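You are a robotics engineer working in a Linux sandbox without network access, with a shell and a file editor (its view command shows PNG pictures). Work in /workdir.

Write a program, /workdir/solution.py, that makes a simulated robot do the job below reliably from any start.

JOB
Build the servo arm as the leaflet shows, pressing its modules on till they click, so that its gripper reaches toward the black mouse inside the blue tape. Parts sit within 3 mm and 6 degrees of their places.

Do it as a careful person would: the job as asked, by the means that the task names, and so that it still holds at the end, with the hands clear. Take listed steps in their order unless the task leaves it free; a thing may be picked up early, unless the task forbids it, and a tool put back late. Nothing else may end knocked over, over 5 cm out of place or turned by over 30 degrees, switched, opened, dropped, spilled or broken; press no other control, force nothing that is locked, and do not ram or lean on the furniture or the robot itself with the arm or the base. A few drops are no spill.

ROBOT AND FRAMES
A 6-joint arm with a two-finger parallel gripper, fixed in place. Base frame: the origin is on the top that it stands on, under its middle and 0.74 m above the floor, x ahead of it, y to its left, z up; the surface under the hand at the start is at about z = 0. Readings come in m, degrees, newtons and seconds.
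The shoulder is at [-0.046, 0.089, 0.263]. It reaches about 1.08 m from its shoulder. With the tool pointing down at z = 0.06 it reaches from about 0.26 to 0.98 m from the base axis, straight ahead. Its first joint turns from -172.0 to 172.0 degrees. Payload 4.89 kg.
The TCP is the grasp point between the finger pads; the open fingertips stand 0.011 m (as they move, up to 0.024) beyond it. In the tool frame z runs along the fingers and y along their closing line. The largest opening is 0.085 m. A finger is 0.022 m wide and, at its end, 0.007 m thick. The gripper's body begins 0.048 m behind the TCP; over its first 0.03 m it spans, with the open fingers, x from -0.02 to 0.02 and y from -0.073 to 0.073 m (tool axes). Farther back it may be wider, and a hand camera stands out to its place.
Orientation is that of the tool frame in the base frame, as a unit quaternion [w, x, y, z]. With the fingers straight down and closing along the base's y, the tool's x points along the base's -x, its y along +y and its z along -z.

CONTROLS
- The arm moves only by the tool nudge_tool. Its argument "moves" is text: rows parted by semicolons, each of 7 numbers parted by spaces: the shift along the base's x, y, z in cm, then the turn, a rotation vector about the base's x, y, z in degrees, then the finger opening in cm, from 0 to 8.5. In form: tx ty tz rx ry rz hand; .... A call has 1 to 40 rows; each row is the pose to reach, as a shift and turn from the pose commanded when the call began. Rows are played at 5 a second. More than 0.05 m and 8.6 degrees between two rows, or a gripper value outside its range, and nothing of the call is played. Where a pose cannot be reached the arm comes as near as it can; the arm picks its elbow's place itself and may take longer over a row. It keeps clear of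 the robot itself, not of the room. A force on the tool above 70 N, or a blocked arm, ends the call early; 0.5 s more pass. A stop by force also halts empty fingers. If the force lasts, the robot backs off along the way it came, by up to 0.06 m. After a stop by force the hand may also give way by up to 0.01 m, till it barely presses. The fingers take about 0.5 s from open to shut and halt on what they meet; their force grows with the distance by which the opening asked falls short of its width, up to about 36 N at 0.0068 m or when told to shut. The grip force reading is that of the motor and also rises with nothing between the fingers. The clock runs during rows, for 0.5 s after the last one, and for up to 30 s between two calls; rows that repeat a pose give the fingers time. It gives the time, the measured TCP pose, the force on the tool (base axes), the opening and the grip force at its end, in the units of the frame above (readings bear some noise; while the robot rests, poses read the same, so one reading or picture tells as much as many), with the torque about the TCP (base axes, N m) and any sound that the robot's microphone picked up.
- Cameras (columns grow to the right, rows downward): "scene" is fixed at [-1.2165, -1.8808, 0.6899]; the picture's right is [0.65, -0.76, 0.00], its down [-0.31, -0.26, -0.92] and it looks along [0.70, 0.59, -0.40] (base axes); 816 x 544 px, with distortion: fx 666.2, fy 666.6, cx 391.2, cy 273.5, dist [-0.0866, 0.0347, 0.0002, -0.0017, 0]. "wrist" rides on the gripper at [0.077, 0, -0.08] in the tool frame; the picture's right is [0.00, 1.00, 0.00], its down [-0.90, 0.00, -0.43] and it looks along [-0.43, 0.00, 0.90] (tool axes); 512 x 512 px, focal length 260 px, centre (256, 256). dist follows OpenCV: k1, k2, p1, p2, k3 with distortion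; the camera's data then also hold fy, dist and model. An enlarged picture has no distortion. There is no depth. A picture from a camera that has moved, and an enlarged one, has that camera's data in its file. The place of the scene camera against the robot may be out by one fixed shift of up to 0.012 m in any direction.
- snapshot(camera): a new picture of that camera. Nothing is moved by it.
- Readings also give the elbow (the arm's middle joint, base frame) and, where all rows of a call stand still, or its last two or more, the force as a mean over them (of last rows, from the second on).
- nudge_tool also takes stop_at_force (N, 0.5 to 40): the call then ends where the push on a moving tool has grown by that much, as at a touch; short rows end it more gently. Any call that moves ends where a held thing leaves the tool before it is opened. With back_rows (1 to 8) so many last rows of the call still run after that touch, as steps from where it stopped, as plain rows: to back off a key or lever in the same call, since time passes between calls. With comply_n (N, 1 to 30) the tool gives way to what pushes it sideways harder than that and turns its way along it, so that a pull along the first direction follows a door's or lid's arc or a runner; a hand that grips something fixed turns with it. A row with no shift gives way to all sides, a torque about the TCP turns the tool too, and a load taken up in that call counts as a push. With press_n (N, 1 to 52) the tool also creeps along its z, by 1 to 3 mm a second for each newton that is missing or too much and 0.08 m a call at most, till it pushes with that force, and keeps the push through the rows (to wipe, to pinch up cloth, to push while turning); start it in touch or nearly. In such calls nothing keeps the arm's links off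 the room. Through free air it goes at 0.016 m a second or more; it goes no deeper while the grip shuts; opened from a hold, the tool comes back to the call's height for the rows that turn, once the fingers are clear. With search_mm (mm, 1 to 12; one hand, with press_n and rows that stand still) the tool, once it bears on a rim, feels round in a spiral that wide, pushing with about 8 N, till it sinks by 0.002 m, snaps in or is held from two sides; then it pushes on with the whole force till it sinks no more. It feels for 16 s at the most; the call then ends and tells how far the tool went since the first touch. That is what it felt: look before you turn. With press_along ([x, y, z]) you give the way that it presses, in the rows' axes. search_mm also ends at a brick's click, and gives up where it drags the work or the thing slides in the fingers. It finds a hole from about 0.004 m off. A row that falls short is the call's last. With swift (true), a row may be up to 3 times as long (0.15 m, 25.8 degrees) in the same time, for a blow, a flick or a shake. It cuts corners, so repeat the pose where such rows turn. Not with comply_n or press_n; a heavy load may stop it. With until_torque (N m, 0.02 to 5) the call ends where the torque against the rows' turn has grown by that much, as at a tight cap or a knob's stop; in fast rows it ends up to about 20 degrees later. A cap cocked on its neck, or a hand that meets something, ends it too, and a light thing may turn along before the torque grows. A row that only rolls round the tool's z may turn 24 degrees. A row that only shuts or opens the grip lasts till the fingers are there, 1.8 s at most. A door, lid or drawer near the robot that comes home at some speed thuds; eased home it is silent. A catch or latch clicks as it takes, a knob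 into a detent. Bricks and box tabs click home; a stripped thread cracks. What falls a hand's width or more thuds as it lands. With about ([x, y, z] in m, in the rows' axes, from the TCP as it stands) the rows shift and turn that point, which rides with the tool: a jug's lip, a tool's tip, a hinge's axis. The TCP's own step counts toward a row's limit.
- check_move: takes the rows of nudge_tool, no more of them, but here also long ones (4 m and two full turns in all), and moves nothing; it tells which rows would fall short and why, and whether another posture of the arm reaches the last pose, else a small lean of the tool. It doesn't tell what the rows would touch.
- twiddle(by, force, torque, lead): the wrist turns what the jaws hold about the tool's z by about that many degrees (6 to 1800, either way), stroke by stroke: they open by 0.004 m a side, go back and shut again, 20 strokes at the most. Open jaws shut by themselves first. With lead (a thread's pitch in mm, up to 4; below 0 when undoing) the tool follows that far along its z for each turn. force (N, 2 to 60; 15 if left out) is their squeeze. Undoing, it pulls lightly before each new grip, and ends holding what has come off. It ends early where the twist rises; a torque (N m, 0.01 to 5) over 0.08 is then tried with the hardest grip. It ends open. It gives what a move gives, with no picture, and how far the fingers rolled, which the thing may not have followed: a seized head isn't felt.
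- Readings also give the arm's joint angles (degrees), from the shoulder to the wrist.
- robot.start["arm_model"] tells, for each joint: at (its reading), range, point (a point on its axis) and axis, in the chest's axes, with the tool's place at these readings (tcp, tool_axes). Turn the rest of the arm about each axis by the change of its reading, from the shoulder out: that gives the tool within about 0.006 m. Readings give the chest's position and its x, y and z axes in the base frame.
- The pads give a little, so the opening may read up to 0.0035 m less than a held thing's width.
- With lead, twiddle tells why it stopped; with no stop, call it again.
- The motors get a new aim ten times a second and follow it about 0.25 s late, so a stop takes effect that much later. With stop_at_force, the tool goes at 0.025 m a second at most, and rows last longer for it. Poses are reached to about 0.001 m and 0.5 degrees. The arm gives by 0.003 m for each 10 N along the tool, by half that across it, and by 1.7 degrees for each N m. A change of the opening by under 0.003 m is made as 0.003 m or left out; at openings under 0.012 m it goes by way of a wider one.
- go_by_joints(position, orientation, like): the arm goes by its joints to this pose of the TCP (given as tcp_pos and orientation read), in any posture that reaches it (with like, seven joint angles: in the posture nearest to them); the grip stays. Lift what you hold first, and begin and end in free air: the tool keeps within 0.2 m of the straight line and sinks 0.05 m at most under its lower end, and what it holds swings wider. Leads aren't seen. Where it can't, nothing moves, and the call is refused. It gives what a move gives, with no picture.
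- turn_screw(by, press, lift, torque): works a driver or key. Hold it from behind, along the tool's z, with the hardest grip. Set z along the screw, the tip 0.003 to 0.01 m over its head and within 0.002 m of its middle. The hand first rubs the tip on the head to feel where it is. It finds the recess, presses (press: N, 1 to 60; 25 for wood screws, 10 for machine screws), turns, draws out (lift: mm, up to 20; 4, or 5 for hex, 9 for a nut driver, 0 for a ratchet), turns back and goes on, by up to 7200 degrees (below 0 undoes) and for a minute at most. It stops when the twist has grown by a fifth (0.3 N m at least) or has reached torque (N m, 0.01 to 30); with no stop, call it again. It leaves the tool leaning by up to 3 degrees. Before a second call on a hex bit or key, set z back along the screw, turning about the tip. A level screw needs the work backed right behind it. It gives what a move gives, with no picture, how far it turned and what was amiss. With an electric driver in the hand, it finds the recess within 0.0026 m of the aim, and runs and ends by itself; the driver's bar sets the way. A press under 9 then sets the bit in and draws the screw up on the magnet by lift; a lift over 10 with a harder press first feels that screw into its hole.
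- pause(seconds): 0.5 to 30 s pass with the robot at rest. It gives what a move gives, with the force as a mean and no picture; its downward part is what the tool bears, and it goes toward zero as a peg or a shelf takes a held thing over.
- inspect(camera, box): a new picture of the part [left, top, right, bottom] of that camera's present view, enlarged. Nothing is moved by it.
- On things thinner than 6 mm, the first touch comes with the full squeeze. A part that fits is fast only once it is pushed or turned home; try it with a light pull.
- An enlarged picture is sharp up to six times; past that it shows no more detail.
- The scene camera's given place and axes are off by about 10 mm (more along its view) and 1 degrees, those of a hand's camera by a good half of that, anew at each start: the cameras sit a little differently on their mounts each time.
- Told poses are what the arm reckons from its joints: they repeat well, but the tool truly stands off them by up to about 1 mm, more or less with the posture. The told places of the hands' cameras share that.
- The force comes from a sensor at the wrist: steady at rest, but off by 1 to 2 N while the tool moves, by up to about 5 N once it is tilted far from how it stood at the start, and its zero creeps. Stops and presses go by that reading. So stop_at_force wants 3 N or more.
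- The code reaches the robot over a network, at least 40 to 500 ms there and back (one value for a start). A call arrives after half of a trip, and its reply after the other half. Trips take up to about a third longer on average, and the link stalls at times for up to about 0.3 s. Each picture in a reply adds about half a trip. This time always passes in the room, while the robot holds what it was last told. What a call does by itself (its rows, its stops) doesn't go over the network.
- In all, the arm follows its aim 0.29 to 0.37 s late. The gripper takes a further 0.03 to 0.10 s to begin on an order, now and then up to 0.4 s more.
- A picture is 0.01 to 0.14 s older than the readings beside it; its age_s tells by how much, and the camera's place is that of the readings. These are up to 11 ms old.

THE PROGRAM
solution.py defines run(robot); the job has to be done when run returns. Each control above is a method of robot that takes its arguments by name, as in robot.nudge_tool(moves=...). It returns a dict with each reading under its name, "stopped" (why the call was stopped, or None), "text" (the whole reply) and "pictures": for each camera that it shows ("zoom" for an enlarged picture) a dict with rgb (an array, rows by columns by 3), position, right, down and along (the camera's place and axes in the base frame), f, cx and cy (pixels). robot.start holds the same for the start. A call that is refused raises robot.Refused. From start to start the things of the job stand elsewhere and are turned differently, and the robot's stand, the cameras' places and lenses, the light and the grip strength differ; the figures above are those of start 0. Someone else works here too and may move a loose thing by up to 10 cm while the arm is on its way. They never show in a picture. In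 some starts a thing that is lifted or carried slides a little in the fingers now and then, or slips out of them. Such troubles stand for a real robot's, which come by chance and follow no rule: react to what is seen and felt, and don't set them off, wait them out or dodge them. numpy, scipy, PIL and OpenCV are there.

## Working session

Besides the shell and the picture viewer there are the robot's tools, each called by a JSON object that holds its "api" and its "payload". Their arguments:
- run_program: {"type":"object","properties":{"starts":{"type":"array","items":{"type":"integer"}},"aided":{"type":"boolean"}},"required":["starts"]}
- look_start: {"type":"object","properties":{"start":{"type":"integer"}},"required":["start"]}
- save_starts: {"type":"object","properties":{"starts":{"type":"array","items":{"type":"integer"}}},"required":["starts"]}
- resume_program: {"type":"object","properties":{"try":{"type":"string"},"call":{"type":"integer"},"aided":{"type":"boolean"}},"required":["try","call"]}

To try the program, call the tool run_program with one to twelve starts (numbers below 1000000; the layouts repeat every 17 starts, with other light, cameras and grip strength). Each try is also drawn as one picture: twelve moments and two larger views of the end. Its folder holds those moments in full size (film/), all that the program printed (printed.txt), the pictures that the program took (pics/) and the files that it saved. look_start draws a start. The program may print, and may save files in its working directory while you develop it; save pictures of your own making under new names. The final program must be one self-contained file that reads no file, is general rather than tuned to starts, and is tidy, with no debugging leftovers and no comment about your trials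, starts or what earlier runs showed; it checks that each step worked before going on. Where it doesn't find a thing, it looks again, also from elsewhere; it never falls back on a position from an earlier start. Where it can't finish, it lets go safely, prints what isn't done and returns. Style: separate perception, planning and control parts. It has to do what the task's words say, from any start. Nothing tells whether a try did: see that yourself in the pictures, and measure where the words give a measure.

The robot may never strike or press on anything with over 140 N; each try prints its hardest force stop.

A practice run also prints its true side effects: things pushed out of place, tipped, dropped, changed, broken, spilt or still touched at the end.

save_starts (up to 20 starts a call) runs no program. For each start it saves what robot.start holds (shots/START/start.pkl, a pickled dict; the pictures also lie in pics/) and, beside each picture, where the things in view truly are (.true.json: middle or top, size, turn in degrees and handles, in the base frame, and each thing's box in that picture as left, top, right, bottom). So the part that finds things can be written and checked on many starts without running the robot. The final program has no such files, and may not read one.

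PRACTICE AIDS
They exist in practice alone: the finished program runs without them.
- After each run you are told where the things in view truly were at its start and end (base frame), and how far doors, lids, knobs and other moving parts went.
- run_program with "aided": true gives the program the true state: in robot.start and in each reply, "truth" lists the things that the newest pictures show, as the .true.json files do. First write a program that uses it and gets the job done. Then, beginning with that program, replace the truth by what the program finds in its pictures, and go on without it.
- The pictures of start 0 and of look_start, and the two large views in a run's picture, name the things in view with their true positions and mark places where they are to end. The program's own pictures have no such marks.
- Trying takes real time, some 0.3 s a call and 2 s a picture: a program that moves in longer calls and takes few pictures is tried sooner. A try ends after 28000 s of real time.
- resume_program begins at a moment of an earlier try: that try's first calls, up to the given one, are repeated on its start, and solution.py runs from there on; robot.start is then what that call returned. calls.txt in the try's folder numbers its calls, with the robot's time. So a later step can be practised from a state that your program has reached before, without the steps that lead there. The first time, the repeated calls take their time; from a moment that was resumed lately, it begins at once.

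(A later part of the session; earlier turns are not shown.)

View /workdir/runs/026_start23/film.png

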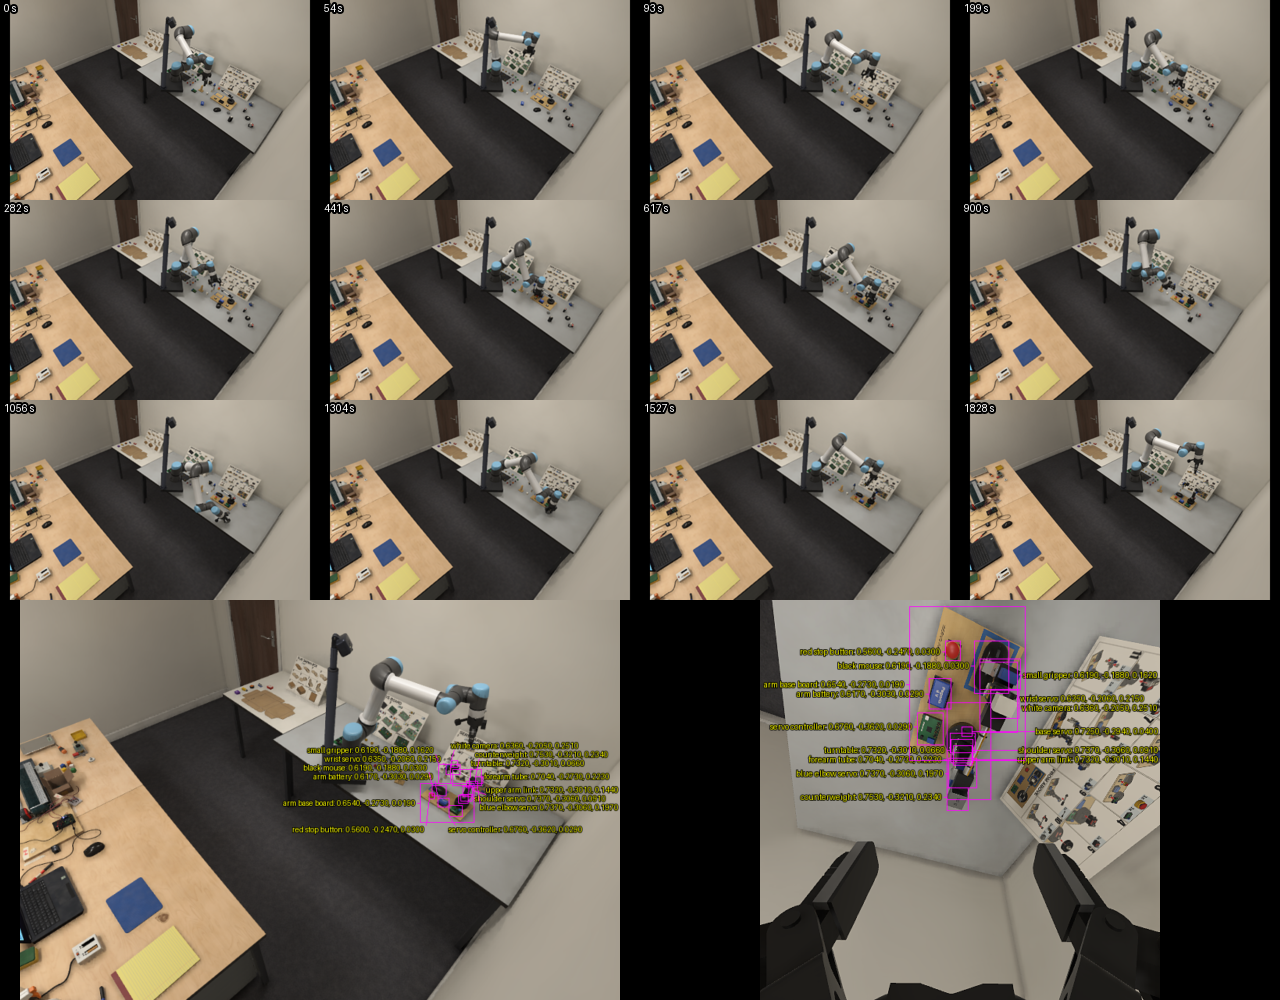

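```bash
cd /workdir && cat src/10_geometry.py src/20_kit.py
```

```text
"""Builds the servo arm kit on its base board, in the order of its leaflet.

Lengths are in mm and angles in degrees; poses are 4 x 4 matrices in the robot's base frame.
The file has five parts: geometry, the kit's description, perception, planning and control.
"""
import collections
import functools
import itertools
import re
from dataclasses import dataclass, field, replace

import cv2
import numpy as np
from scipy import fft, ndimage
from scipy.spatial import ConvexHull, KDTree
from scipy.spatial.transform import Rotation


# ======================================================================================
# Geometry
# ======================================================================================

def score(option):
    """The number that leads a tuple, to sort options by."""
    return option[0]


def turn(vector):
    """Rotation matrix of a rotation vector."""
    return cv2.Rodrigues(np.radians(np.asarray(vector, float)))[0]


def turn_of(matrix):
    """Rotation vector of a rotation matrix, or of a pose."""
    return Rotation.from_matrix(matrix[:3, :3]).as_rotvec(degrees=True)


def pose(place=(0, 0, 0), rotation=None, yaw=0.0):
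    result = np.eye(4)
    result[:3, :3] = turn((0, 0, yaw)) if rotation is None else rotation
    result[:3, 3] = place
    return result


def small_pose(six):
    """Pose from a shift and a rotation vector."""
    return pose(six[:3], turn(six[3:]))


def inverse(frame):
    return pose(-frame[:3, :3].T @ frame[:3, 3], frame[:3, :3].T)


def apply(frame, points):
    return np.asarray(points, float) @ frame[:3, :3].T + frame[:3, 3]


def shifted(frame, shift):
    return pose(frame[:3, 3] + shift, frame[:3, :3])


def spun(frame, point, angle):
    """A pose turned about its own z axis through one of its points."""
    return frame @ pose(point, yaw=angle) @ pose(np.negative(point))


def yaw_of(frame):
    return np.degrees(np.arctan2(frame[1, 0], frame[0, 0]))


def heading(angle):
    return np.array([np.cos(np.radians(angle)), np.sin(np.radians(angle)), 0.0])


def wrap(angle, period=360.0):
    return (angle + period / 2) % period - period / 2


def unit(vector):
    vector = np.asarray(vector, float)
    return vector / (np.linalg.norm(vector, axis=-1, keepdims=True) + 1e-12)


def difference(first, second):
    """Distance and angle between two poses."""
    step = inverse(first) @ second
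    return np.linalg.norm(step[:3, 3]), np.linalg.norm(turn_of(step))


def is_near(first, second, shift, angle):
    return bool(np.less(difference(first, second), (shift, angle)).all())


class Solid:
    """A convex piece of one material: the hull of some points."""

    def __init__(self, material, points):
        points = np.asarray(points, float)
        hull = ConvexHull(points)
        _, first, face = np.unique(np.round(hull.equations, 5) + 0.0, axis=0,
                                   return_index=True, return_inverse=True)
        self.material = material
        self.points = points[hull.vertices]
        self.planes = hull.equations[first]
        self.low, self.high = points.min(0), points.max(0)
        ends, sides = [], []
        for index, (corners, neighbours) in enumerate(zip(hull.simplices, hull.neighbors)):
            for k, other in enumerate(neighbours):
                if other > index and face[other] != face[index]:
                    ends.append(points[np.delete(corners, k)])
                    sides.append((face[index], face[other]))
        self.edges, self.sides = np.array(ends), np.array(sides)

    def depth(self, origin, rays):
        """How far each ray goes till it meets the solid; infinite where it misses."""
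        slope = rays @ self.planes[:, :3].T
        slope[np.abs(slope) < 1e-9] = 1e-9
        reach = -(self.planes[:, :3] @ origin + self.planes[:, 3]) / slope
        enter = np.where(slope < 0, reach, -np.inf).max(1)
        leave = np.where(slope > 0, reach, np.inf).min(1)
        return np.where((enter < leave) & (enter > 0), enter, np.inf)

    def gap(self, points):
        """Distance of points from the solid, never too large; below zero inside it."""
        outside = np.maximum(self.low - points, points - self.high)
        to_box = np.linalg.norm(np.maximum(outside, 0), axis=1) + np.minimum(outside.max(1), 0)
        return np.maximum(to_box, (points @ self.planes[:, :3].T + self.planes[:, 3]).max(1))


def span(extent):
    """A pair of bounds; a single number is a width about zero."""
    return (-extent / 2, extent / 2) if np.isscalar(extent) else extent


def box(material, x, y, z, bevel=0.0):
    """A block, with all its edges cut back by the bevel."""
    bounds = np.array([span(x), span(y), span(z)], float)
    points = []
    for axis in range(3 if bevel else 1):
        cut = bounds + np.where(np.arange(3) == axis, 0, bevel)[:, None] * [1, -1]
        points += itertools.product(*cut)
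    return Solid(material, points)


def peg(x, y, wide, long, foot, height=9.0):
    """A white peg with a chamfered top."""
    rings = ((0, foot), (0, foot + height - 1.2), (1.2, foot + height))
    return Solid('white', [(x + i * (wide / 2 - cut), y + j * (long / 2 - cut), z)
                           for cut, z in rings for i in (-1, 1) for j in (-1, 1)])


def round_solid(material, centre, profile, axis=2, sides=32):
    """A turned piece; the profile lists (radius, place along the axis)."""
    angles = np.arange(sides) * 2 * np.pi / sides
    order = {0: [2, 0, 1], 1: [0, 2, 1], 2: [0, 1, 2]}[axis]
    points = [(centre[0] + radius * np.cos(a), centre[1] + radius * np.sin(a), along)
              for radius, along in profile for a in angles]
    return Solid(material, np.array(points)[:, order])


def cylinder(material, centre, radius, along, axis=2, sides=32):
    return round_solid(material, centre, [(radius, end) for end in span(along)], axis, sides)


class Shape:
    """A rigid thing made of solids. The words on its top are (text, span in x, span in y)."""

    def __init__(self, *solids, words=()):
        self.solids, self.words = solids, words
        self.points = np.concatenate([solid.points for solid in solids])
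        self.low, self.high = self.points.min(0), self.points.max(0)
        self.middle = (self.low + self.high) / 2
        self.radius = np.linalg.norm(self.points - self.middle, axis=1).max()
        self.corners = self.points[ConvexHull(self.points).vertices]
        self.bounds = np.array([(solid.low, solid.high) for solid in solids])

    def centroid(self):
        volumes = [ConvexHull(solid.points).volume for solid in self.solids]
        return np.average([solid.points.mean(0) for solid in self.solids], axis=0, weights=volumes)

    def back_to_front(self, eye):
        """The solids' numbers, in an order in which none hides a later one from an eye."""
        low, high = self.bounds[:, None, 0], self.bounds[:, None, 1]
        apart = high <= self.bounds[:, 0] + 0.05
        hides = (apart & (eye < high)).any(2) | (apart.transpose(1, 0, 2) & (eye > low)).any(2)
        hides = hides & ~hides.T
        left, order = list(range(len(self.solids))), []
        while left:
            order.append(left.pop(int(hides[np.ix_(left, left)].sum(1).argmin())))
        return order

    def cast(self, origin, rays):
        """Depth and number of the first solid on each ray; the number is -1 on a miss."""
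        depths = np.array([solid.depth(origin, rays) for solid in self.solids])
        nearest = depths.min(0)
        return nearest, np.where(np.isfinite(nearest), depths.argmin(0), -1)

    def gap(self, points):
        return np.min([solid.gap(points) for solid in self.solids], axis=0)


@functools.cache
def surface(shape):
    """Points spread over a shape's surface."""
    spacing = float(np.clip(shape.radius / 16, 3.5, 14))
    clouds = []
    for solid in shape.solids:
        for first, second in solid.edges:
            clouds.append(np.linspace(first, second, 2 + int(np.linalg.norm(second - first) / spacing)))
        lines = [np.linspace(a, b, 2 + int((b - a) / spacing)) for a, b in zip(solid.low, solid.high)]
        grid = np.stack(np.meshgrid(*lines), -1).reshape(-1, 3)
        gaps = solid.gap(grid)
        clouds.append(grid[(gaps < 0.01) & (gaps > -0.9 * spacing)])
    cloud = np.concatenate(clouds)
    return cloud[np.unique(np.round(cloud / (spacing / 2)), axis=0, return_index=True)[1]]


def directions(count):
    """Unit vectors spread evenly over the sphere."""
    heights = 1 - (2 * np.arange(count) + 1) / count
    return np.array([np.sqrt(1 - z ** 2) * heading(137.508 * k) + (0, 0, z) for k, z in enumerate(heights)])


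def angle_between(first, second):
    return np.degrees(np.arccos(np.clip((first * second).sum(-1), -1, 1)))


def settle(shape, ups):
    """Lets a shape topple from some attitudes till it rests; each is given as the way up in the shape's frame."""
    arms, drift = shape.centroid - shape.corners, np.zeros_like(ups)
    for step in np.r_[np.full(220, 0.03), np.geomspace(0.03, 0.001, 80)]:
        arm = arms[(ups @ arms.T).argmax(1)]
        drift = 0.85 * drift + unit(arm - ups * (arm * ups).sum(1, keepdims=True))
        ups = unit(ups - step * unit(drift))
    return ups


def laid(shape, up):
    """The pose of a shape on a table with one of its directions up, and its middle over the origin."""
    lay = Rotation.align_vectors([(0, 0, 1)], [up])[0].as_matrix()
    return pose((*-(lay @ shape.middle)[:2], -(shape.corners @ lay[2]).min()), lay)


def unlike(ups, period, apart):
    """Thins directions out, counting those as the same that a turn by the period brings together."""
    spins, kept = np.array([turn((0, 0, angle)) for angle in np.arange(0, 360, period)]), []
    for up in ups:
        if all(angle_between(spins @ up, other).min() > apart for other in kept):
            kept.append(up)
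    return kept


@functools.cache
def rests(shape, period=360.0):
    """The poses in which a shape is likely to lie on a table; upright comes first."""
    ends = settle(shape, directions(600))
    shares = (ends @ ends.T > 0.99).mean(1)
    likely = [ends[k] for k in np.argsort(-shares) if shares[k] > 0.012]
    return [laid(shape, up) for up in unlike([np.array([0, 0, 1.0])] + likely, period, 20)]


@functools.cache
def topples(shape):
    """Attitudes in which a shape may be let go, and those in which it then surely comes to rest, as ways up."""
    ups = directions(1500)
    ends = settle(shape, ups)
    sure = ((ups @ ups.T < 0.99) | (ends @ ends.T > 0.9)).all(1) & (angle_between(ups, ends) < 62)
    flat = np.array(unlike(np.r_[[(0, 0, 1.0)], ends[sure]], 360, 5))
    return np.r_[flat, ups[sure]], np.r_[flat, flat[(ends[sure] @ flat.T).argmax(1)]]


def toppled(shape, place, up):
    """The pose of a shape that has tipped over its lowest corner till one of its directions is up."""
    corners = apply(place, shape.corners)
    pivot = pose(corners[corners[:, 2].argmin()])
    tip = Rotation.align_vectors([(0, 0, 1)], [place[:3, :3] @ up])[0].as_matrix()
    tipped = pivot @ pose(rotation=tip) @ inverse(pivot) @ place
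    return shifted(tipped, (0, 0, pivot[2, 3] - foot(shape, tipped)[2]))


def coincide(shape, first, second, within):
    """Whether a shape fills the same space in two poses."""
    return KDTree(apply(first, shape.corners)).query(apply(second, shape.corners))[0].max() < within


def foot(shape, place):
    """The point under a shape's middle, at the height of its lowest corner."""
    return np.r_[apply(place, shape.middle)[:2], apply(place, shape.corners)[:, 2].min()]


# ======================================================================================
# The kit, the things round it and the robot's hand
# ======================================================================================

@dataclass(frozen=True)
class Pinch:
    """A place where a part is held to be pressed home, in the part's own frame."""
    closing: tuple          # the line along which the fingers close
    point: tuple            # midway between the two faces that they meet
    width: float
    depth: float            # how far the fingertips reach past the point


@dataclass(frozen=True)
class Part:
    """A loose part. Its frame lies in its underside, with the axes of the board when built in."""
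    shape: Shape
    seat: tuple             # where its frame goes, in the board's frame
    mate: tuple             # the middle of its socket or plug, in its own frame; it is pressed over this
    travel: float           # how far it slides on from the first touch till it is home
    period: float           # the least turn after which it looks and fits the same
    pinches: tuple
    parent: str = ''        # the part that it goes on, if not the board
    clicks: bool = True
    round_piece: tuple = ()         # axis and diameter of a piece that can be held from all round
    keyed_unseen: bool = False      # its socket has corners that do not show from above


X, Y, Z = (1, 0, 0), (0, 1, 0), (0, 0, 1)
DECK = 13.7                 # the board's top over the table
FOOT = DECK + 2.3           # the floor of the tray and of the base servo's pocket
COLUMN = (75.0, 35.0)       # the axis of the arm on the board


def socket(x, y, wide):
    """The mouth of a square socket in a part's underside."""
    return box('socket', (x - wide / 2, x + wide / 2), (y - wide / 2, y + wide / 2), (-0.04, 0))


def joint_servo(body, label):
    return Shape(box('black', 30, 32, (0, 12.5)), box(body, (-9, 29.8), 33.6, (12.5, 32.3), 0.6),
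                 box(label, (12.3, 28.2), 26, (32.3, 32.4)), box('metal', 22, 41.5, (35, 38)),
                 box('metal', 16, (18.3, 20.7), (14, 35)), box('metal', 16, (-20.7, -18.3), (14, 35)),
                 peg(0, 0, 12, 18, 38, 10))


def gripper_jaw(side):
    bend = [(x, side * (y + t), z) for x in (-8, 8) for t in (0, 2.5) for y, z in ((14, 66), (25, 36))]
    return (box('metal', 16, sorted((14 * side, 16.5 * side)), (66, 96)), Solid('metal', bend),
            box('metal', 16, sorted((25 * side, 27.5 * side)), (16, 36)),
            box('tan', 17.5, sorted((23.5 * side, 28.5 * side)), (0, 16)))


def mouse_shape():
    stations = [(-46, 6, 8), (-44, 13, 11), (-39, 19.5, 16), (-31, 23.3, 21.5), (-21, 24.7, 26.5),
                (-6, 24.3, 30.7), (7, 25.3, 32), (19, 26, 31), (30, 23.8, 27.3), (38, 19, 21.5),
                (44, 11.5, 13), (46, 5, 8)]
    angles = np.radians([0, 25, 50, 72])
    rings = [[(x, side * half * np.cos(a), z) for side in (-1, 1) for a, z in
              [(0, 0)] + [(a, high * (0.4 + 0.61 * np.sin(a))) for a in angles]]
             for x, half, high in stations]
    return Shape(Solid('gloss', np.concatenate(rings[:6])), Solid('gloss', np.concatenate(rings[5:])),
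                 cylinder('wheel', (-28, 20.5), 7, 6, axis=1, sides=12))


PARTS = {
    'battery': Part(
        Shape(box('blue', 49.5, 33.5, (0, 25.5), 1.2),
              words=(('Pagorin', (-16.2, 16.2), (-0.7, 7.6)), ('6 V', (-6.5, 6.6), (-8.7, -2.3)))),
        (-5, -48, FOOT), (0, 0, 0), 10, 180, (Pinch(Y, (0, 0, 19), 34, 6), Pinch(X, (0, 0, 19), 50, 6)), clicks=False),
    'mouse': Part(
        mouse_shape(), (-85, 35, DECK), (0, 0, 0), 0, 360, (Pinch(Y, (4, 0, 12), 51, 8),), clicks=False),
    'stop button': Part(
        Shape(cylinder('yellow', (0, 0), 14.9, (0, 14.5)), cylinder('black', (0, 0), 8, (14.5, 19), sides=12),
              round_solid('red', (0, 0), [(13, 19), (13, 23.2), (9, 25.2), (3, 26.3)])),
        (-85, -48, DECK + 3), (0, 0, 0), 10, 15, (Pinch(X, (0, 0, 9), 30, 6),), round_piece=(Z, 30), keyed_unseen=True),
    'controller': Part(
        Shape(box('black', 60, 46, (0, 12)), box('green', 59.4, 45.4, (12, 13)),
              box('blue', (15, 27), (2, 19), (13, 23)), box('black', (-8, 4), 12, (13, 14.7)),
              cylinder('black', (20, -12), 4, (13, 23), sides=12), box('metal', (-30, -21), (-16, -8), (13, 17)),
              *[box('black', (x - 3.7, x + 3.7), (13, 20.5), (13, 16.5)) for x in (-22, -12, -2, 8)]),
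        (78, -48, DECK + 3), (-2, 0, 0), 10, 360, (Pinch(Y, (0, 0, 8), 46, 5.5), Pinch(X, (0, 0, 8), 60, 5.5))),
    'base servo': Part(
        Shape(box('black', 39.6, 19.6, (0, 36), 0.6), box('black', (-26.6, -19.8), 18, (24.5, 27)),
              box('black', (19.8, 26.6), 18, (24.5, 27)), cylinder('black', (10, 0), 7.5, (36, 38), sides=16),
              peg(10, 0, 8, 8, 38, 9.5), box('red', (-16, -2), 14.6, (36, 36.1)),
              box('red', 26, (-9.9, -9.8), (27.5, 35))),
        (COLUMN[0] - 10, COLUMN[1], FOOT), (-6, 0, 0), 21.5, 360,
        (Pinch(Y, (0, 0, 31), 20, 4.5), Pinch(X, (0, 0, 32), 40, 3))),
    'turntable': Part(
        Shape(cylinder('black', (0, 0), 28, (0, 13)), peg(0, 0, 12, 18, 13, 10)),
        (*COLUMN, FOOT + 38), (0, 0, 0), 9.5, 180,
        tuple(Pinch(tuple(heading(angle)), (0, 0, 7), 56, 5) for angle in range(0, 180, 15)),
        'base servo', round_piece=(Z, 56)),
    'shoulder servo': Part(
        joint_servo('black', 'red'), (*COLUMN, FOOT + 51), (0, 0, 0), 10, 360, (Pinch(Y, (0, 0, 31), 41.5, 5),),
        'turntable'),
    'upper arm link': Part(
        Shape(box('black', 26, 32, (0, 13)), box('black', 24, (13, 16), (13, 60)),
              box('black', 24, (-16, -13), (13, 60)), box('black', 26, 32, (60, 68)), peg(0, 0, 12, 18, 68, 10),
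              cylinder('metal', (0, 37), 2.5, 26, axis=1, sides=12)),
        (*COLUMN, FOOT + 89), (0, 0, 0), 10, 180, (Pinch(Y, (0, 0, 52), 32, 9), Pinch(X, (0, 0, 62), 26, 10)),
        'shoulder servo'),
    'elbow servo': Part(
        joint_servo('blue', 'black'), (*COLUMN, FOOT + 157), (0, 0, 0), 10, 360, (Pinch(Y, (0, 0, 31), 41.5, 5),),
        'upper arm link'),
    'forearm': Part(
        Shape(box('black', (-83, -59.2), 27.8, (0, 15)), peg(-71, 0, 12, 18, 15, 10),
              cylinder('metal', (0, 7.5), 6, (-59.2, 25.2), axis=0, sides=16),
              box('black', (25.2, 83), 27.8, (0, 15)), peg(69, 0, 12, 12, 15, 10)),
        (COLUMN[0] - 39, COLUMN[1], FOOT + 195), (39, 0, 0), 10, 360, (Pinch(Y, (39, 0, 8), 28, 5.5),),
        'elbow servo', round_piece=(X, 12)),
    'counterweight': Part(
        Shape(box('shaded steel', 28, 28, (0, 15.6)), box('steel', 28, 28, (15.6, 15.7)), socket(0, 0, 14.3),
              words=(('90', (-7.9, 0.8), (-2, 3.5)), ('g', (3.8, 7.9), (-3.7, 2.3)))),
        (COLUMN[0] + 30, COLUMN[1], FOOT + 210), (0, 0, 0), 10, 90, (Pinch(Y, (0, 0, 9), 28, 6.5),), 'forearm'),
    'wrist servo': Part(
        Shape(box('black', (13, 37), 27.8, (43, 56)), box('black', (-11, 13), 27.8, (48, 56)),
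              peg(3, 0, 8, 8, 56, 9.5), box('black', 19.8, 33.8, (4.5, 47), 0.6),
              box('metal', (-37, 9), 23.6, (0, 4)), peg(-25, 0, 12, 18, 4, 10)),
        (-60, COLUMN[1], FOOT + 167), (25, 0, 43), 10, 360, (Pinch(Y, (25, 0, 50), 28, 5),), 'forearm'),
    'gripper': Part(
        Shape(box('black', 22, 28, (85, 98)), box('blue', 12.3, 23, (98, 119), 0.6), *gripper_jaw(1), *gripper_jaw(-1)),
        (-85, COLUMN[1], FOOT + 86), (0, 0, 85), 10, 180, (Pinch(Y, (0, 0, 111), 23, 7.5),), 'wrist servo'),
    'camera': Part(
        Shape(box('white', (-6, 12), 24, (0, 25.7)), cylinder('black', (0, 17.3), 6.7, (-12, -6), axis=0, sides=16),
              socket(3, 0, 10.3)),
        (-60.8, COLUMN[1], FOOT + 223), (3, 0, 0), 9.5, 360, (Pinch(Y, (3, 0, 14), 24, 8),), 'wrist servo'),
}

BOARD = Shape(
    box('wood', 280, 170, (DECK - 12, DECK), 0.5), cylinder('black', COLUMN, 42, (DECK, DECK + 23.3)),
    *[box('tape', x, y, (DECK, DECK + 0.1)) for x, y in (((-138, -32), (-4, 4)), ((-138, -32), (66, 74)),
                                                         ((-138, -130), (4, 66)), ((-40, -32), (4, 66)))],
    box('black', (-98.9, -71.1), (-61.9, -34.1), (DECK, DECK + 2.5)), peg(-85, -48, 12.2, 12.2, DECK + 2.5, 10.3),
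    box('black', (64.1, 91.9), (-61.9, -34.1), (DECK, DECK + 2.5)), peg(78, -48, 12.2, 18.2, DECK + 2.5, 10.3),
    box('black', (-33.5, 23.5), (-68.5, -27.5), (DECK, DECK + 11.8)))

STAND = Shape(box('wood', 60, 40, (0, 8.5)), box('wood', 18, 24.5, (8.5, 87)),
              cylinder('wood', (0, 0), 5, (87, 93), sides=12))

LEAFLET = Shape(Solid('paper', [(x, y, z) for x in (-210, 210) for y, z in ((-96, 0), (96, 0), (45, 265))]))

DOWNWARD = np.diag([-1.0, 1.0, -1.0])
TOLD_MOUNT = pose((77, 0, -80), turn((0, -25.5, 0)) @ turn((0, 0, 90)))
FULL_OPENING = 85.0


def tip_reach(opening):
    """How far the fingertips stand beyond the TCP."""
    return float(np.interp(opening, [0, 12, 25, 40, 55, 70, 85.3], [24.0, 24.5, 24.0, 22.5, 19.9, 16.4, 10.9]))


def hand_boxes(opening):
    """The hand as boxes (low corner, high corner) in the tool's frame; the two pads come first."""
    half, tip = opening / 2, tip_reach(opening)
    finger = [(11, half, half + 7.5, tip - 38, tip), (8, half + 7.5, half + 14, tip - 45, tip - 5),
              (20, half + 1, half + 32, tip - 60, tip - 38)]
    boxes = [((-x, min(s * y0, s * y1), z0), (x, max(s * y0, s * y1), z1))
             for x, y0, y1, z0, z1 in finger for s in (-1, 1)]
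    links = max(68, half + 32)
    body, camera = ((-57, -40, -160), (40, 40, -70)), ((35, -22, -135), (108, 22, -68))
    return np.array(boxes + [((-20, -links, -95), (20, links, tip - 60)), body, camera], float)
```

```bash
cd /workdir && cat src/30_edges.py src/37_survey.py
```

```text
# ======================================================================================
# Perception
# ======================================================================================

# How the materials look, as red, green and blue over those of the table.
COLOURS = {
    'table': (1, 1, 1), 'black': (0.26, 0.26, 0.26), 'gloss': (0.2, 0.2, 0.2), 'wheel': (0.36, 0.36, 0.37),
    'white': (1.35, 1.32, 1.26), 'metal': (1, 1, 1), 'steel': (0.72, 0.72, 0.72), 'shaded steel': (0.52, 0.52, 0.52),
    'blue': (0.45, 0.58, 1.05), 'red': (1.1, 0.36, 0.32), 'yellow': (0.7, 0.54, 0.22), 'green': (0.42, 0.66, 0.52),
    'wood': (1.25, 1.0, 0.65), 'tape': (0.4, 0.7, 1.1), 'tan': (0.62, 0.57, 0.45), 'paper': (1.2, 1.15, 1.1),
    'socket': (0.42, 0.42, 0.42),
}
FICKLE = ('metal', 'steel', 'shaded steel', 'yellow', 'socket')     # these look much lighter or darker with the light


def blurred(image, sigma):
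    return cv2.GaussianBlur(image, (0, 0), sigma)


class Lens:
    """What is learnt of the wrist camera: where it truly sits on the tool, and how it shows the table."""

    def __init__(self):
        self.mount = TOLD_MOUNT.copy()
        self.table = np.full(3, 128.0)


class View:
    """One picture of the wrist camera, with the tool's pose and opening at that moment."""

    def __init__(self, picture, tool, opening, lens):
        self.rgb = picture['rgb']
        self.focal = picture['f']
        self.centre = np.array([picture['cx'], picture['cy']]) - 0.5
        self.size = np.array(self.rgb.shape[1::-1])
        self.tool, self.opening, self.lens = tool, opening, lens

    @property
    def frame(self):
        return self.tool @ self.lens.mount

    def smooth(self):
        return blurred(self.rgb.astype(np.float32), 0.8)

    def free_of_hand(self):
        """One where the hand does not hide the picture."""
        coarse = np.stack(np.meshgrid(*(np.arange(4.0, side, 8) for side in self.size)), -1)
        free = np.isinf(self.behind_hand(coarse.reshape(-1, 2), grow=3.0)).reshape(coarse.shape[:2])
        return cv2.resize(cv2.erode(free.astype(np.float32), np.ones((3, 3))), tuple(self.size))

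    def pixels(self, points):
        seen = apply(inverse(self.frame), points)
        return seen[..., :2] / np.maximum(seen[..., 2:], 1.0) * self.focal + self.centre

    def rays(self, pixels):
        """Rays through pixels, scaled to advance by one along the camera's axis."""
        return np.c_[(pixels - self.centre) / self.focal, np.ones(len(pixels))] @ self.frame[:3, :3].T

    def holds(self, pixels, margin=0):
        return ((pixels > margin) & (pixels < self.size - 1 - margin)).all(-1)

    def sample(self, image, pixels):
        grid = pixels.astype(np.float32)
        return cv2.remap(image, grid[..., 0], grid[..., 1], cv2.INTER_LINEAR, borderMode=cv2.BORDER_REPLICATE)

    def behind_hand(self, pixels, grow=1.0):
        """How far along each pixel's ray the hand begins; infinite where it is not in the way."""
        rays = self.rays(pixels) @ self.tool[:3, :3]
        rays[np.abs(rays) < 1e-9] = 1e-9
        boxes = hand_boxes(self.opening)[:7] + np.array([-grow, grow])[:, None]
        reach = (boxes[:, :, None] - self.lens.mount[:3, 3]) / rays
        enter, leave = reach.min(1).max(2), reach.max(1).min(2)
        return np.where((enter < leave) & (enter > 0), enter, np.inf).min(0)


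@dataclass
class Outline:
    """Points on the edges that a shape should show in a view."""
    points: np.ndarray      # in the base frame
    pixels: np.ndarray
    normals: np.ndarray     # across the edge, in the picture
    change: np.ndarray      # the way the colour changes along the normal; zero if unknown
    scale: float            # pixels per mm
    length: float           # mm of edge per point


def outline(view, shape, place, others=(), spacing=5.0):
    """The visible edges between unlike materials. Others are (shape, pose) that may stand in the way."""
    eye = apply(inverse(place), view.frame[:3, 3])
    scale = view.focal / np.linalg.norm(eye - shape.middle)
    ends, owner, crease = [], [], []
    for number, solid in enumerate(shape.solids):
        facing = (solid.planes[:, :3] @ eye + solid.planes[:, 3] > 0)[solid.sides]
        square = (solid.planes[solid.sides[:, 0], :3] * solid.planes[solid.sides[:, 1], :3]).sum(1) < 0.1
        inner = facing.all(1) & square & (solid.material == 'white')
        used = inner | (facing[:, 0] != facing[:, 1])
        ends.append(solid.edges[used])
        owner.append(np.full(used.sum(), number))
        crease.append(inner[used])
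    ends, owner, crease = np.concatenate(ends), np.concatenate(owner), np.concatenate(crease)
    drawn = view.pixels(apply(place, ends))
    counts = np.minimum(np.linalg.norm(drawn[:, 1] - drawn[:, 0], axis=1) / spacing + 0.7, 200).astype(int)
    edge = np.repeat(np.arange(len(ends)), counts)
    share = (np.arange(len(edge)) - (np.cumsum(counts) - counts)[edge] + 0.5) / counts[edge]
    points = apply(place, ends[edge, 0] + share[:, None] * (ends[edge, 1] - ends[edge, 0]))
    pixels = view.pixels(points)
    inside = view.holds(pixels, 5)
    edge, points, pixels = edge[inside], points[inside], pixels[inside]
    normals = unit(drawn[edge, 1] - drawn[edge, 0])[:, ::-1] * [-1, 1]

    rays = view.rays(np.concatenate([pixels, pixels - 1.2 * normals, pixels + 1.2 * normals]))
    depth, hit = (a.reshape(3, -1) for a in shape.cast(eye, rays @ place[:3, :3]))
    distance = apply(inverse(view.frame), points)[:, 2]
    names = np.array([solid.material for solid in shape.solids] + ['table'])
    before, after = names[hit[1]], names[hit[2]]
    visible = (depth[0] > distance - 0.4) & ((hit[1] == owner[edge]) | (hit[2] == owner[edge]))
    hand = view.behind_hand(pixels)
    visible &= (hand > distance) & (np.isinf(hand) | (hit[1:] >= 0).all(0))
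    for other, there in others:
        start = apply(inverse(there), view.frame[:3, 3])
        far, which = (a.reshape(3, -1) for a in other.cast(start, rays @ there[:3, :3]))
        visible &= far[0] > distance - 1.0
        behind = np.array([solid.material for solid in other.solids] + ['table'])[which]
        before = np.where(far[1] < depth[1], behind[1], before)
        after = np.where(far[2] < depth[2], behind[2], after)
        depth = np.minimum(depth, far)
    change = np.array([np.subtract(COLOURS[b], COLOURS[a]) for a, b in zip(before, after)]).reshape(-1, 3)
    dark = np.isin([before, after], ('black', 'gloss'))
    known = (np.linalg.norm(change, axis=1) > 0.5) & (dark.any(0) | ~np.isin([before, after], FICKLE).any(0))
    keep = visible & (((before != after) & ~dark.all(0)) | crease[edge])
    return Outline(points[keep], pixels[keep], normals[keep], (unit(change) * known[:, None])[keep],
                   scale, spacing / scale)


def find_edges(view, lines, reach):
    """For each point of an outline: how many pixels off the picture's edge lies, and its contrast."""
    reach = max(3, int(reach * lines.scale))
    steps = np.arange(-reach - 2.0, reach + 3.0)
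    across = lines.pixels[:, None] + steps[None, :, None] * lines.normals[:, None]
    along = (lines.normals[:, ::-1] * [1, -1])[:, None]
    profile = np.mean([view.sample(view.smooth, across + side * along) for side in (-1.5, 0, 1.5)], axis=0)
    slope = (profile[:, 2:] - profile[:, :-2]) / 2
    as_expected = (slope * lines.change[:, None]).sum(2)
    slope = np.where(lines.change.any(1)[:, None], as_expected, np.linalg.norm(slope, axis=2))
    left, mid, right = slope[:, :-2], slope[:, 1:-1], slope[:, 2:]
    steps = steps[2:-2]
    peaks = (mid >= left) & (mid > right)
    merit = peaks * np.sqrt(np.maximum(mid, 0)) * np.exp(-0.7 * (steps / reach) ** 2)
    best = (np.arange(len(merit)), merit.argmax(1))
    fine = 0.5 * (left - right)[best] / np.minimum((left - 2 * mid + right)[best], -1e-6)
    return steps[best[1]] + np.clip(fine, -1, 1), np.where(merit[best] > 0, mid[best], 0)


def edge_equations(view, lines, reach):
    """Misses in mm, their weights, and the way each point has to move to shrink its miss."""
    if not len(lines.points):
        return np.zeros(0), np.zeros(0), np.zeros((0, 3))
    offset, contrast = find_edges(view, lines, reach)
    seen = apply(inverse(view.frame), lines.points)
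    way = np.c_[lines.normals, -(lines.normals * seen[:, :2]).sum(1) / seen[:, 2]]
    weight = np.clip((contrast - 1.5) / 6, 0, 1) * lines.length / 10 / 0.15 ** 2
    return offset * seen[:, 2] / view.focal, weight, way @ view.frame[:3, :3].T


def motion_columns(points, way, about):
    """How the misses answer to a shift along, and a turn about, the axes of a frame."""
    return np.c_[way @ about[:3, :3], np.radians(np.cross(points - about[:3, 3], way) @ about[:3, :3])]


def robust_step(matrix, miss, weight, sigmas, so_far, reach):
    """Least squares step that pays little heed to outliers and keeps near the first guess."""
    prior = np.asarray(sigmas, float) ** -2
    step = np.zeros(len(prior))
    for tolerance in np.geomspace(reach, max(reach / 4, 0.25), 6):
        trust = weight / (1 + ((miss - matrix @ step) / tolerance) ** 2) ** 2
        step = np.linalg.solve(matrix.T @ (matrix * trust[:, None]) + np.diag(prior),
                               matrix.T @ (trust * miss) - prior * so_far)
    return step


@dataclass
class Sighting:
    """A fitted pose, and for each view the share of the outline that the picture bears out."""
    place: np.ndarray
    support: np.ndarray


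ON_TABLE = (20, 20, 0.25, 0.05, 0.05, 20)
ANYHOW = (10, 10, 10, 15, 15, 15)
POSE_NOISE = 0.25


def fit_pose(shape, place, views, sigmas=ON_TABLE, reaches=(4, 2.5, 1.5, 1, 0.8), others=(), axes=None):
    """Moves a shape till its edges meet those in the views.

    The sigmas say how freely it may shift along and turn about the given axes (else the base's).
    """
    sigmas = np.r_[sigmas, np.full(3 * len(views), POSE_NOISE if len(views) > 1 else 1e-3)]
    total = np.zeros(len(sigmas))
    for reach in reaches:
        about = pose(apply(place, shape.middle), np.eye(3) if axes is None else axes)
        rows, misses, weights = [], [], []
        for k, view in enumerate(views):
            own = slice(6 + 3 * k, 9 + 3 * k)
            lines = outline(view, shape, shifted(place, total[own]), others)
            miss, weight, way = edge_equations(view, lines, reach)
            block = np.zeros((len(miss), len(sigmas)))
            block[:, :6], block[:, own] = motion_columns(lines.points, way, about), way
            rows.append(block), misses.append(miss), weights.append(weight)
        step = robust_step(np.concatenate(rows), np.concatenate(misses), np.concatenate(weights), sigmas, total, reach)
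        total += step
        place = about @ small_pose(step[:6]) @ inverse(about) @ place
    return Sighting(place, np.array([support(view, shape, shifted(place, total[6 + 3 * k:9 + 3 * k]), others)
                                     for k, view in enumerate(views)]))


def support(view, shape, place, others=()):
    """The share of a shape's outline that a view bears out; not a number if little of it shows."""
    lines = outline(view, shape, place, others)
    if len(lines.points) < 12:
        return np.nan
    offset, contrast = find_edges(view, lines, 1.5)
    return float(np.mean((np.abs(offset) < max(0.6 * lines.scale, 0.9)) & (contrast > 2.0)))


def calibrate(lens, views, board):
    """Finds the camera's place on the tool and the board's pose from views of the board."""
    sigmas = np.r_[30, 30, 3, 0.1, 0.1, 10, 10, 10, 10, 1, 1, 1, np.full(3 * len(views), POSE_NOISE)]
    total = np.zeros(len(sigmas))
    for reach in (7, 5, 4, 3, 2, 1.5, 1, 1):
        rows, misses, weights = [], [], []
        for k, view in enumerate(views):
            own = slice(12 + 3 * k, 15 + 3 * k)
            lines = outline(view, BOARD, shifted(board, total[own]), spacing=7)
            miss, weight, way = edge_equations(view, lines, reach)
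            block = np.zeros((len(miss), len(sigmas)))
            block[:, :6] = motion_columns(lines.points, way, board)
            block[:, 6:12], block[:, own] = -motion_columns(lines.points, way, view.frame), way
            rows.append(block), misses.append(miss), weights.append(weight * 0.2)
        step = robust_step(np.concatenate(rows), np.concatenate(misses), np.concatenate(weights), sigmas, total, reach)
        total += step
        board = board @ small_pose(step[:6])
        lens.mount = lens.mount @ small_pose(step[6:12])
    return Sighting(board, np.array([support(view, BOARD, shifted(board, total[12 + 3 * k:15 + 3 * k]))
                                     for k, view in enumerate(views)]))


def guess_mount(lens, views, boards):
    """Roughly places the camera so that the board's poses, found view by view, come to agree."""
    middles = np.array([board[:3, 3] for board in boards])
    rows = [np.c_[view.frame[:3, :3], -np.eye(3)] for view in views]
    matrix = np.r_[np.concatenate(rows), np.diag([0.05, 0.05, 0.05, 0, 0, 1])]
    wanted = np.r_[-middles.ravel(), np.zeros(6)]
    answer = np.linalg.lstsq(matrix, wanted, rcond=None)[0]
    lens.mount = lens.mount @ pose(answer[:3])
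    return pose(answer[3:], yaw=yaw_of(np.sum(boards, axis=0)))


LEAST_MERIT = 0.55


def bare_table(view):
    """For each pixel: whether it shows bare table, and whether it shows anything but the hand."""
    shrink = min(1.0, 290 / view.focal)
    ratios = cv2.resize(view.smooth, None, fx=shrink, fy=shrink, interpolation=cv2.INTER_AREA) / view.lens.table
    found = features(ratios.astype(np.float32))
    busy = ((found[:3] ** 2).sum(0) > 0.2) | ((found[3:] ** 2).sum(0) > 0.1)
    busy = cv2.morphologyEx(busy.astype(np.float32), cv2.MORPH_CLOSE, np.ones((7, 7)))
    return np.dstack([(1 - cv2.resize(busy, tuple(view.size))) * view.free_of_hand, view.free_of_hand])


class Relief:
    """How high things may stand on each cell of the table: up to where the views see bare table past them."""

    LEVELS = np.arange(4.0, 280, 8)

    def __init__(self, grid, views):
        self.grid = grid
        masks = [bare_table(view) for view in views]
        standing = np.ones(grid.size[::-1], bool)
        self.height = np.zeros(standing.shape)
        self.hint = np.zeros(standing.shape, bool)
        for level in self.LEVELS:
            bare, seen = cv2.split(sum(grid.raised(level).gather(view, mask) for view, mask in zip(views, masks)))
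            standing &= (seen > 0.5) & (bare < np.maximum(0.3 * seen, 0.5))
            self.height[standing] = level + 4
            if level < 120:
                self.hint |= standing | ((seen > 2.5) & (bare < (0.45 if level < 20 else 0.25) * seen))
            if level == self.LEVELS[0]:
                self.bare = (seen > 0.5) & ~standing
        solid = cv2.morphologyEx(self.bare.astype(np.uint8), cv2.MORPH_OPEN, np.ones((9, 9)))
        labels, count = ndimage.label(solid)
        largest = labels == 1 + np.argmax(ndimage.sum(solid, labels, range(1, count + 1))) if count else solid
        self.table = np.zeros(standing.shape, np.uint8)
        if largest.any():
            cv2.fillConvexPoly(self.table, cv2.convexHull(cv2.findNonZero(largest.astype(np.uint8))), 1)

    def under(self, things, margin):
        """The cells under some things, or within a margin of them."""
        mask = np.zeros(self.table.shape, np.uint8)
        for shape, place in things:
            for solid in shape.solids:
                corners = np.round(self.grid.cells(apply(place, solid.points)) * 16).astype(np.int32)
                cv2.fillConvexPoly(mask, cv2.convexHull(corners), 1, shift=4)
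        return ndimage.distance_transform_edt(1 - mask) * self.grid.cell <= margin if mask.any() else mask > 0

    def spots(self, things, spacing=24.0):
        """Points that cover what stands free on the table and is none of the given things."""
        hint = (self.hint & (self.table > 0) & ~self.under(things, 8.0)).astype(np.uint8)
        hint = cv2.morphologyEx(hint, cv2.MORPH_CLOSE, np.ones((4, 4)))
        depth = ndimage.distance_transform_edt(hint) * self.grid.cell
        near_bare = ndimage.distance_transform_edt(~self.bare) * self.grid.cell < 30
        merit = np.where(near_bare & (depth > 5), blurred(depth, 1.5), 0)
        found = []
        while merit.any():
            row, column = np.unravel_index(merit.argmax(), merit.shape)
            found.append(self.grid.points(column, row))
            covered = max(spacing, depth[row, column] + 6) / self.grid.cell
            cv2.circle(merit, (int(column), int(row)), int(covered), 0, -1)
        return found

    def clutter(self, things):
        """Points on the surface of all that is none of the given things. Wide patches are taken to be flat."""
        unknown = ((self.height > 0) & (self.table > 0) & ~self.under(things, 12.0)).astype(np.uint8)
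        labels, _ = ndimage.label(cv2.morphologyEx(unknown, cv2.MORPH_OPEN, np.ones((4, 4))))
        wide = np.bincount(labels.ravel())[labels] * self.grid.cell ** 2 > 70 ** 2
        filled = self.LEVELS[:, None, None] < np.minimum(self.height, np.where(wide, 40, 120)) * (labels > 0)
        level, row, column = np.nonzero(filled & ~ndimage.binary_erosion(filled, border_value=1))
        return self.grid.points(column, row) + np.outer(self.LEVELS[level] + 4, Z)


def best_views(views, spot, count, margin=30.0):
    """The views that look down on a spot most steeply and show a margin round it."""
    ring = np.add(spot, [margin * heading(a) + (0, 0, 20) for a in range(0, 360, 90)])
    options = []
    for view in views:
        pixels, sight = view.pixels(ring), view.frame[:3, 3] - spot
        shown = np.mean(view.sample(view.free_of_hand, pixels[None]).ravel() * view.holds(pixels))
        options.append((unit(sight)[2] + shown - 0.12 * np.linalg.norm(sight) / view.focal, shown, view))
    return [view for _, shown, view in sorted(options, key=score, reverse=True)[:count] if shown > 0.7]


def could_be(shape, seen):
    """Whether some features hold the hues and the darkness that a shape needs."""
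    materials = {solid.material for solid in shape.solids if solid.material != 'black' or solid is shape.solids[0]}
    dark, warm, verdant = seen[:3]
    amounts = {'blue': warm < -0.5, 'red': (warm > 0.4) & (verdant < -0.15), 'green': verdant > 0.25,
               'wood': warm > 0.5, 'gloss': dark > 0.5, 'black': dark > 0.3}
    return all(amounts[material].sum() >= 4 for material in materials & amounts.keys())


def recognise(kinds, spots, views, known):
    """Finds standing things at some spots. The kinds map names to (shape, period); gives the poses by name."""
    guesses = {name: [] for name in kinds}
    for spot in spots:
        chosen = best_views(views, spot, 2)
        for name, (shape, period) in kinds.items():
            if chosen and could_be(shape, features_on(Grid.about(pose(spot), shape.radius + 20, 2.0), chosen[0])[0]):
                attitudes = all_yaws(rests(shape)[0], period, 15 if shape.radius < 70 else 10)
                guesses[name].append(max(match(chosen, shape, attitudes, spot, max(20, shape.radius / 2)), key=score))
    polished = [(*polish(shape, period, place, best_views(views, foot(shape, place), 4), known), name)
                for name, (shape, period) in kinds.items() for place in best_guesses(guesses[name], period, 3)]
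    found = {}
    for merit, place, name in sorted(polished, key=score, reverse=True):
        taken = [(kinds[other][0], there) for other, there in found.items()] + known
        if merit > LEAST_MERIT and name not in found and not overlaps(kinds[name][0], place, taken):
            found[name] = place
    return found


def best_guesses(guesses, period, count, least=0.3):
    """The best few distinct poses out of some (likeness, pose)."""
    spins, chosen = np.array([turn((0, 0, angle)) for angle in np.arange(0, 360, period)]), []
    for likeness, place in sorted(guesses, key=score, reverse=True):
        if likeness < least or len(chosen) == count:
            break
        steps = [inverse(other) @ place for other in chosen]
        if all(np.linalg.norm(step[:3, 3]) > 8 or (spins * step[:3, :3]).sum((1, 2)).max() < 2.8 for step in steps):
            chosen.append(place)
    return chosen


def resting_attitudes(part):
    step = 15 if part.shape.radius < 70 else 10
    return [attitude for rest in rests(part.shape, part.period)
            for attitude in all_yaws(rest, part.period if abs(rest[2, 2]) > 0.999 else 360, step)]


def seek(part, views, floors, others):
    """Where a part may lie on some floors, given as (middle, reach): a few (merit, pose) far apart, the best first."""
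    shape, polished, found = part.shape, [], []
    guesses = [guess for middle, reach in floors
               for guess in match(views, shape, resting_attitudes(part), middle, reach, others, 2.5)]
    for place in best_guesses(guesses, part.period, 40, 0.15):
        spot = foot(shape, place)
        crowd = sum(np.linalg.norm(foot(shape, other) - spot) < 30 for _, other in polished)
        if crowd < 5 and len(polished) < 12 and not overlaps(shape, place, others, 10.0):
            polished.append(polish(shape, part.period, place, best_views(views, spot, 4), others))
    for merit, place in sorted(polished, key=score, reverse=True):
        if merit > 0.25 and all(np.linalg.norm(foot(shape, other) - foot(shape, place)) > 35 for _, other in found):
            found.append((merit, place))
    return found[:3]


def fit_anyhow(part, guess, views, others):
    """Fits a part whose middle lies about as guessed, but which may be turned in any way: (merit, pose)."""
    shape, period, middle = part.shape, part.period, apply(guess, part.shape.middle)

    def tried(places, reach):
        spot = middle - (0, 0, 10)
        return match(views, shape, [shifted(place, -spot) for place in places], spot, reach, others, 2.5)

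    def about_middle(place, step):
        centre = pose(apply(place, shape.middle))
        return centre @ step @ inverse(centre) @ place

    lays = [laid(shape, up)[:3, :3] for up in unlike(directions(200), period, 24)]
    turned = [turn((0, 0, yaw)) @ lay for lay in lays for yaw in range(0, 360, 20)]
    guesses = tried([guess] + [pose(middle - axes @ shape.middle, axes) for axes in turned], 20)
    for angle, rise in ((14, 8), (7, 4)):
        steps = [small_pose((0, 0, z * rise, *np.multiply(way, angle)))
                 for *way, z in itertools.product((-1, 0, 1), repeat=4)]
        leading = best_guesses(guesses, period, 6, -1)
        guesses = tried([about_middle(place, step) for place in leading for step in steps], 8)
    fits = [fit_pose(shape, place, views, ANYHOW, (4, 3, 2.5, 2, 1.5, 1, 0.8), others)
            for place in best_guesses(guesses, period, 6, -1)]
    return max((judge(shape, period, found, views, others) for found in fits), key=score)


def study(part, guess, views, levels, others):
    """Fits a part that lies about as guessed, resting on one of some levels or else anyhow: (merit, pose)."""
    shape, period, middle = part.shape, part.period, apply(guess, part.shape.middle)
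    guesses = [found for level in levels
               for found in match(views, shape, resting_attitudes(part), np.r_[middle[:2], level], 30, others)]
    leading = best_guesses(guesses, period, 6, -1)
    best = max((polish(shape, period, place, views, others) for place in leading), key=score)
    for rise, enough in ((0, 0.85), (15, 0.68), (-15, 0.62), (30, 0.62)):
        if best[0] > enough:
            break
        merit, place = fit_anyhow(part, shifted(guess, (0, 0, rise)), views, others)
        shift = np.linalg.norm(apply(place, shape.middle) - apply(best[1], shape.middle))
        if merit > best[0] + 0.03 and (shift > 1.5 or angle_between(place[2, :3], best[1][2, :3]) > 4):
            best = merit, place
    return best


def overlaps(shape, place, things, depth=2.0):
    """Whether a shape reaches into one of some things by more than a depth."""
    own, middle = apply(place, surface(shape)), apply(place, shape.middle)
    return any(other.gap(apply(inverse(there), own)).min() < -depth for other, there in things
               if np.linalg.norm(apply(there, other.middle) - middle) < other.radius + shape.radius - depth)


def print_pattern(view):
    """For each pixel: how much lighter or darker it is than those round it, and whether it is free of the hand."""
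    grey = np.log(view.smooth.mean(2) + 10)
    pattern = np.tanh(5 * (blurred(grey, view.focal / 220) - blurred(grey, view.focal / 50)))
    return np.dstack([pattern * view.free_of_hand, view.free_of_hand])


def find_leaflets(views, board):
    """Finds the sloping sheets behind the board: the planes on which their print looks alike from all views."""
    low, ridge = LEAFLET.low[1], LEAFLET.points[LEAFLET.points[:, 2].argmax()]
    slope = np.degrees(np.arctan2(ridge[2], ridge[1] - low))
    prints = [print_pattern(view) for view in views]
    cell, width = 5.0, int((LEAFLET.high[0] - LEAFLET.low[0]) / 5.0)
    tries = []
    for yaw, foot in itertools.product(np.arange(-8, 9, 2), np.arange(120, 380, 5)):
        base = board @ pose((0, foot, 0), yaw=yaw)
        grid = Grid(base @ pose((-1000, 0, 0), turn((slope, 0, 0))), cell, (340, 36))
        flat = np.array([grid.gather(view, image) for view, image in zip(views, prints)])
        count = flat[..., 1].sum(0)
        agreed = (flat[..., 0].sum(0) ** 2 - (flat[..., 0] ** 2).sum(0)) / (count * (count - 1) + 4)
        evidence = (np.sqrt(np.maximum(agreed.mean(0), 0)) - 0.19) * ramp(count.mean(0), 1, 6)
        profile = np.convolve(evidence, np.ones(width) / width, 'same')
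        for column in np.flatnonzero(profile == ndimage.maximum_filter(profile, width)):
            tries.append((profile[column], base @ pose((column * cell - 1000, -low, 0))))
    found = []
    for merit, place in sorted(tries, key=score, reverse=True):
        if merit > 0.025 and all(abs((inverse(other) @ place)[0, 3]) > 0.9 * width * cell for other in found):
            near = sorted(views, key=lambda view: np.linalg.norm((view.frame - place)[:2, 3]))[:12]
            sigmas = (0.01, 4, 0.2, 0.05, 0.05, 1.5)
            place = fit_pose(LEAFLET, place, near, sigmas, (8, 5, 3), axes=place[:3, :3]).place
            slid = [place @ pose((shift, 0, 0)) for shift in np.arange(-30, 31, 2.0)]
            merits = [np.nanmean([support(view, LEAFLET, there) for view in near] + [0]) for there in slid]
            found.append(slid[np.argmax(merits)])
    return found
```

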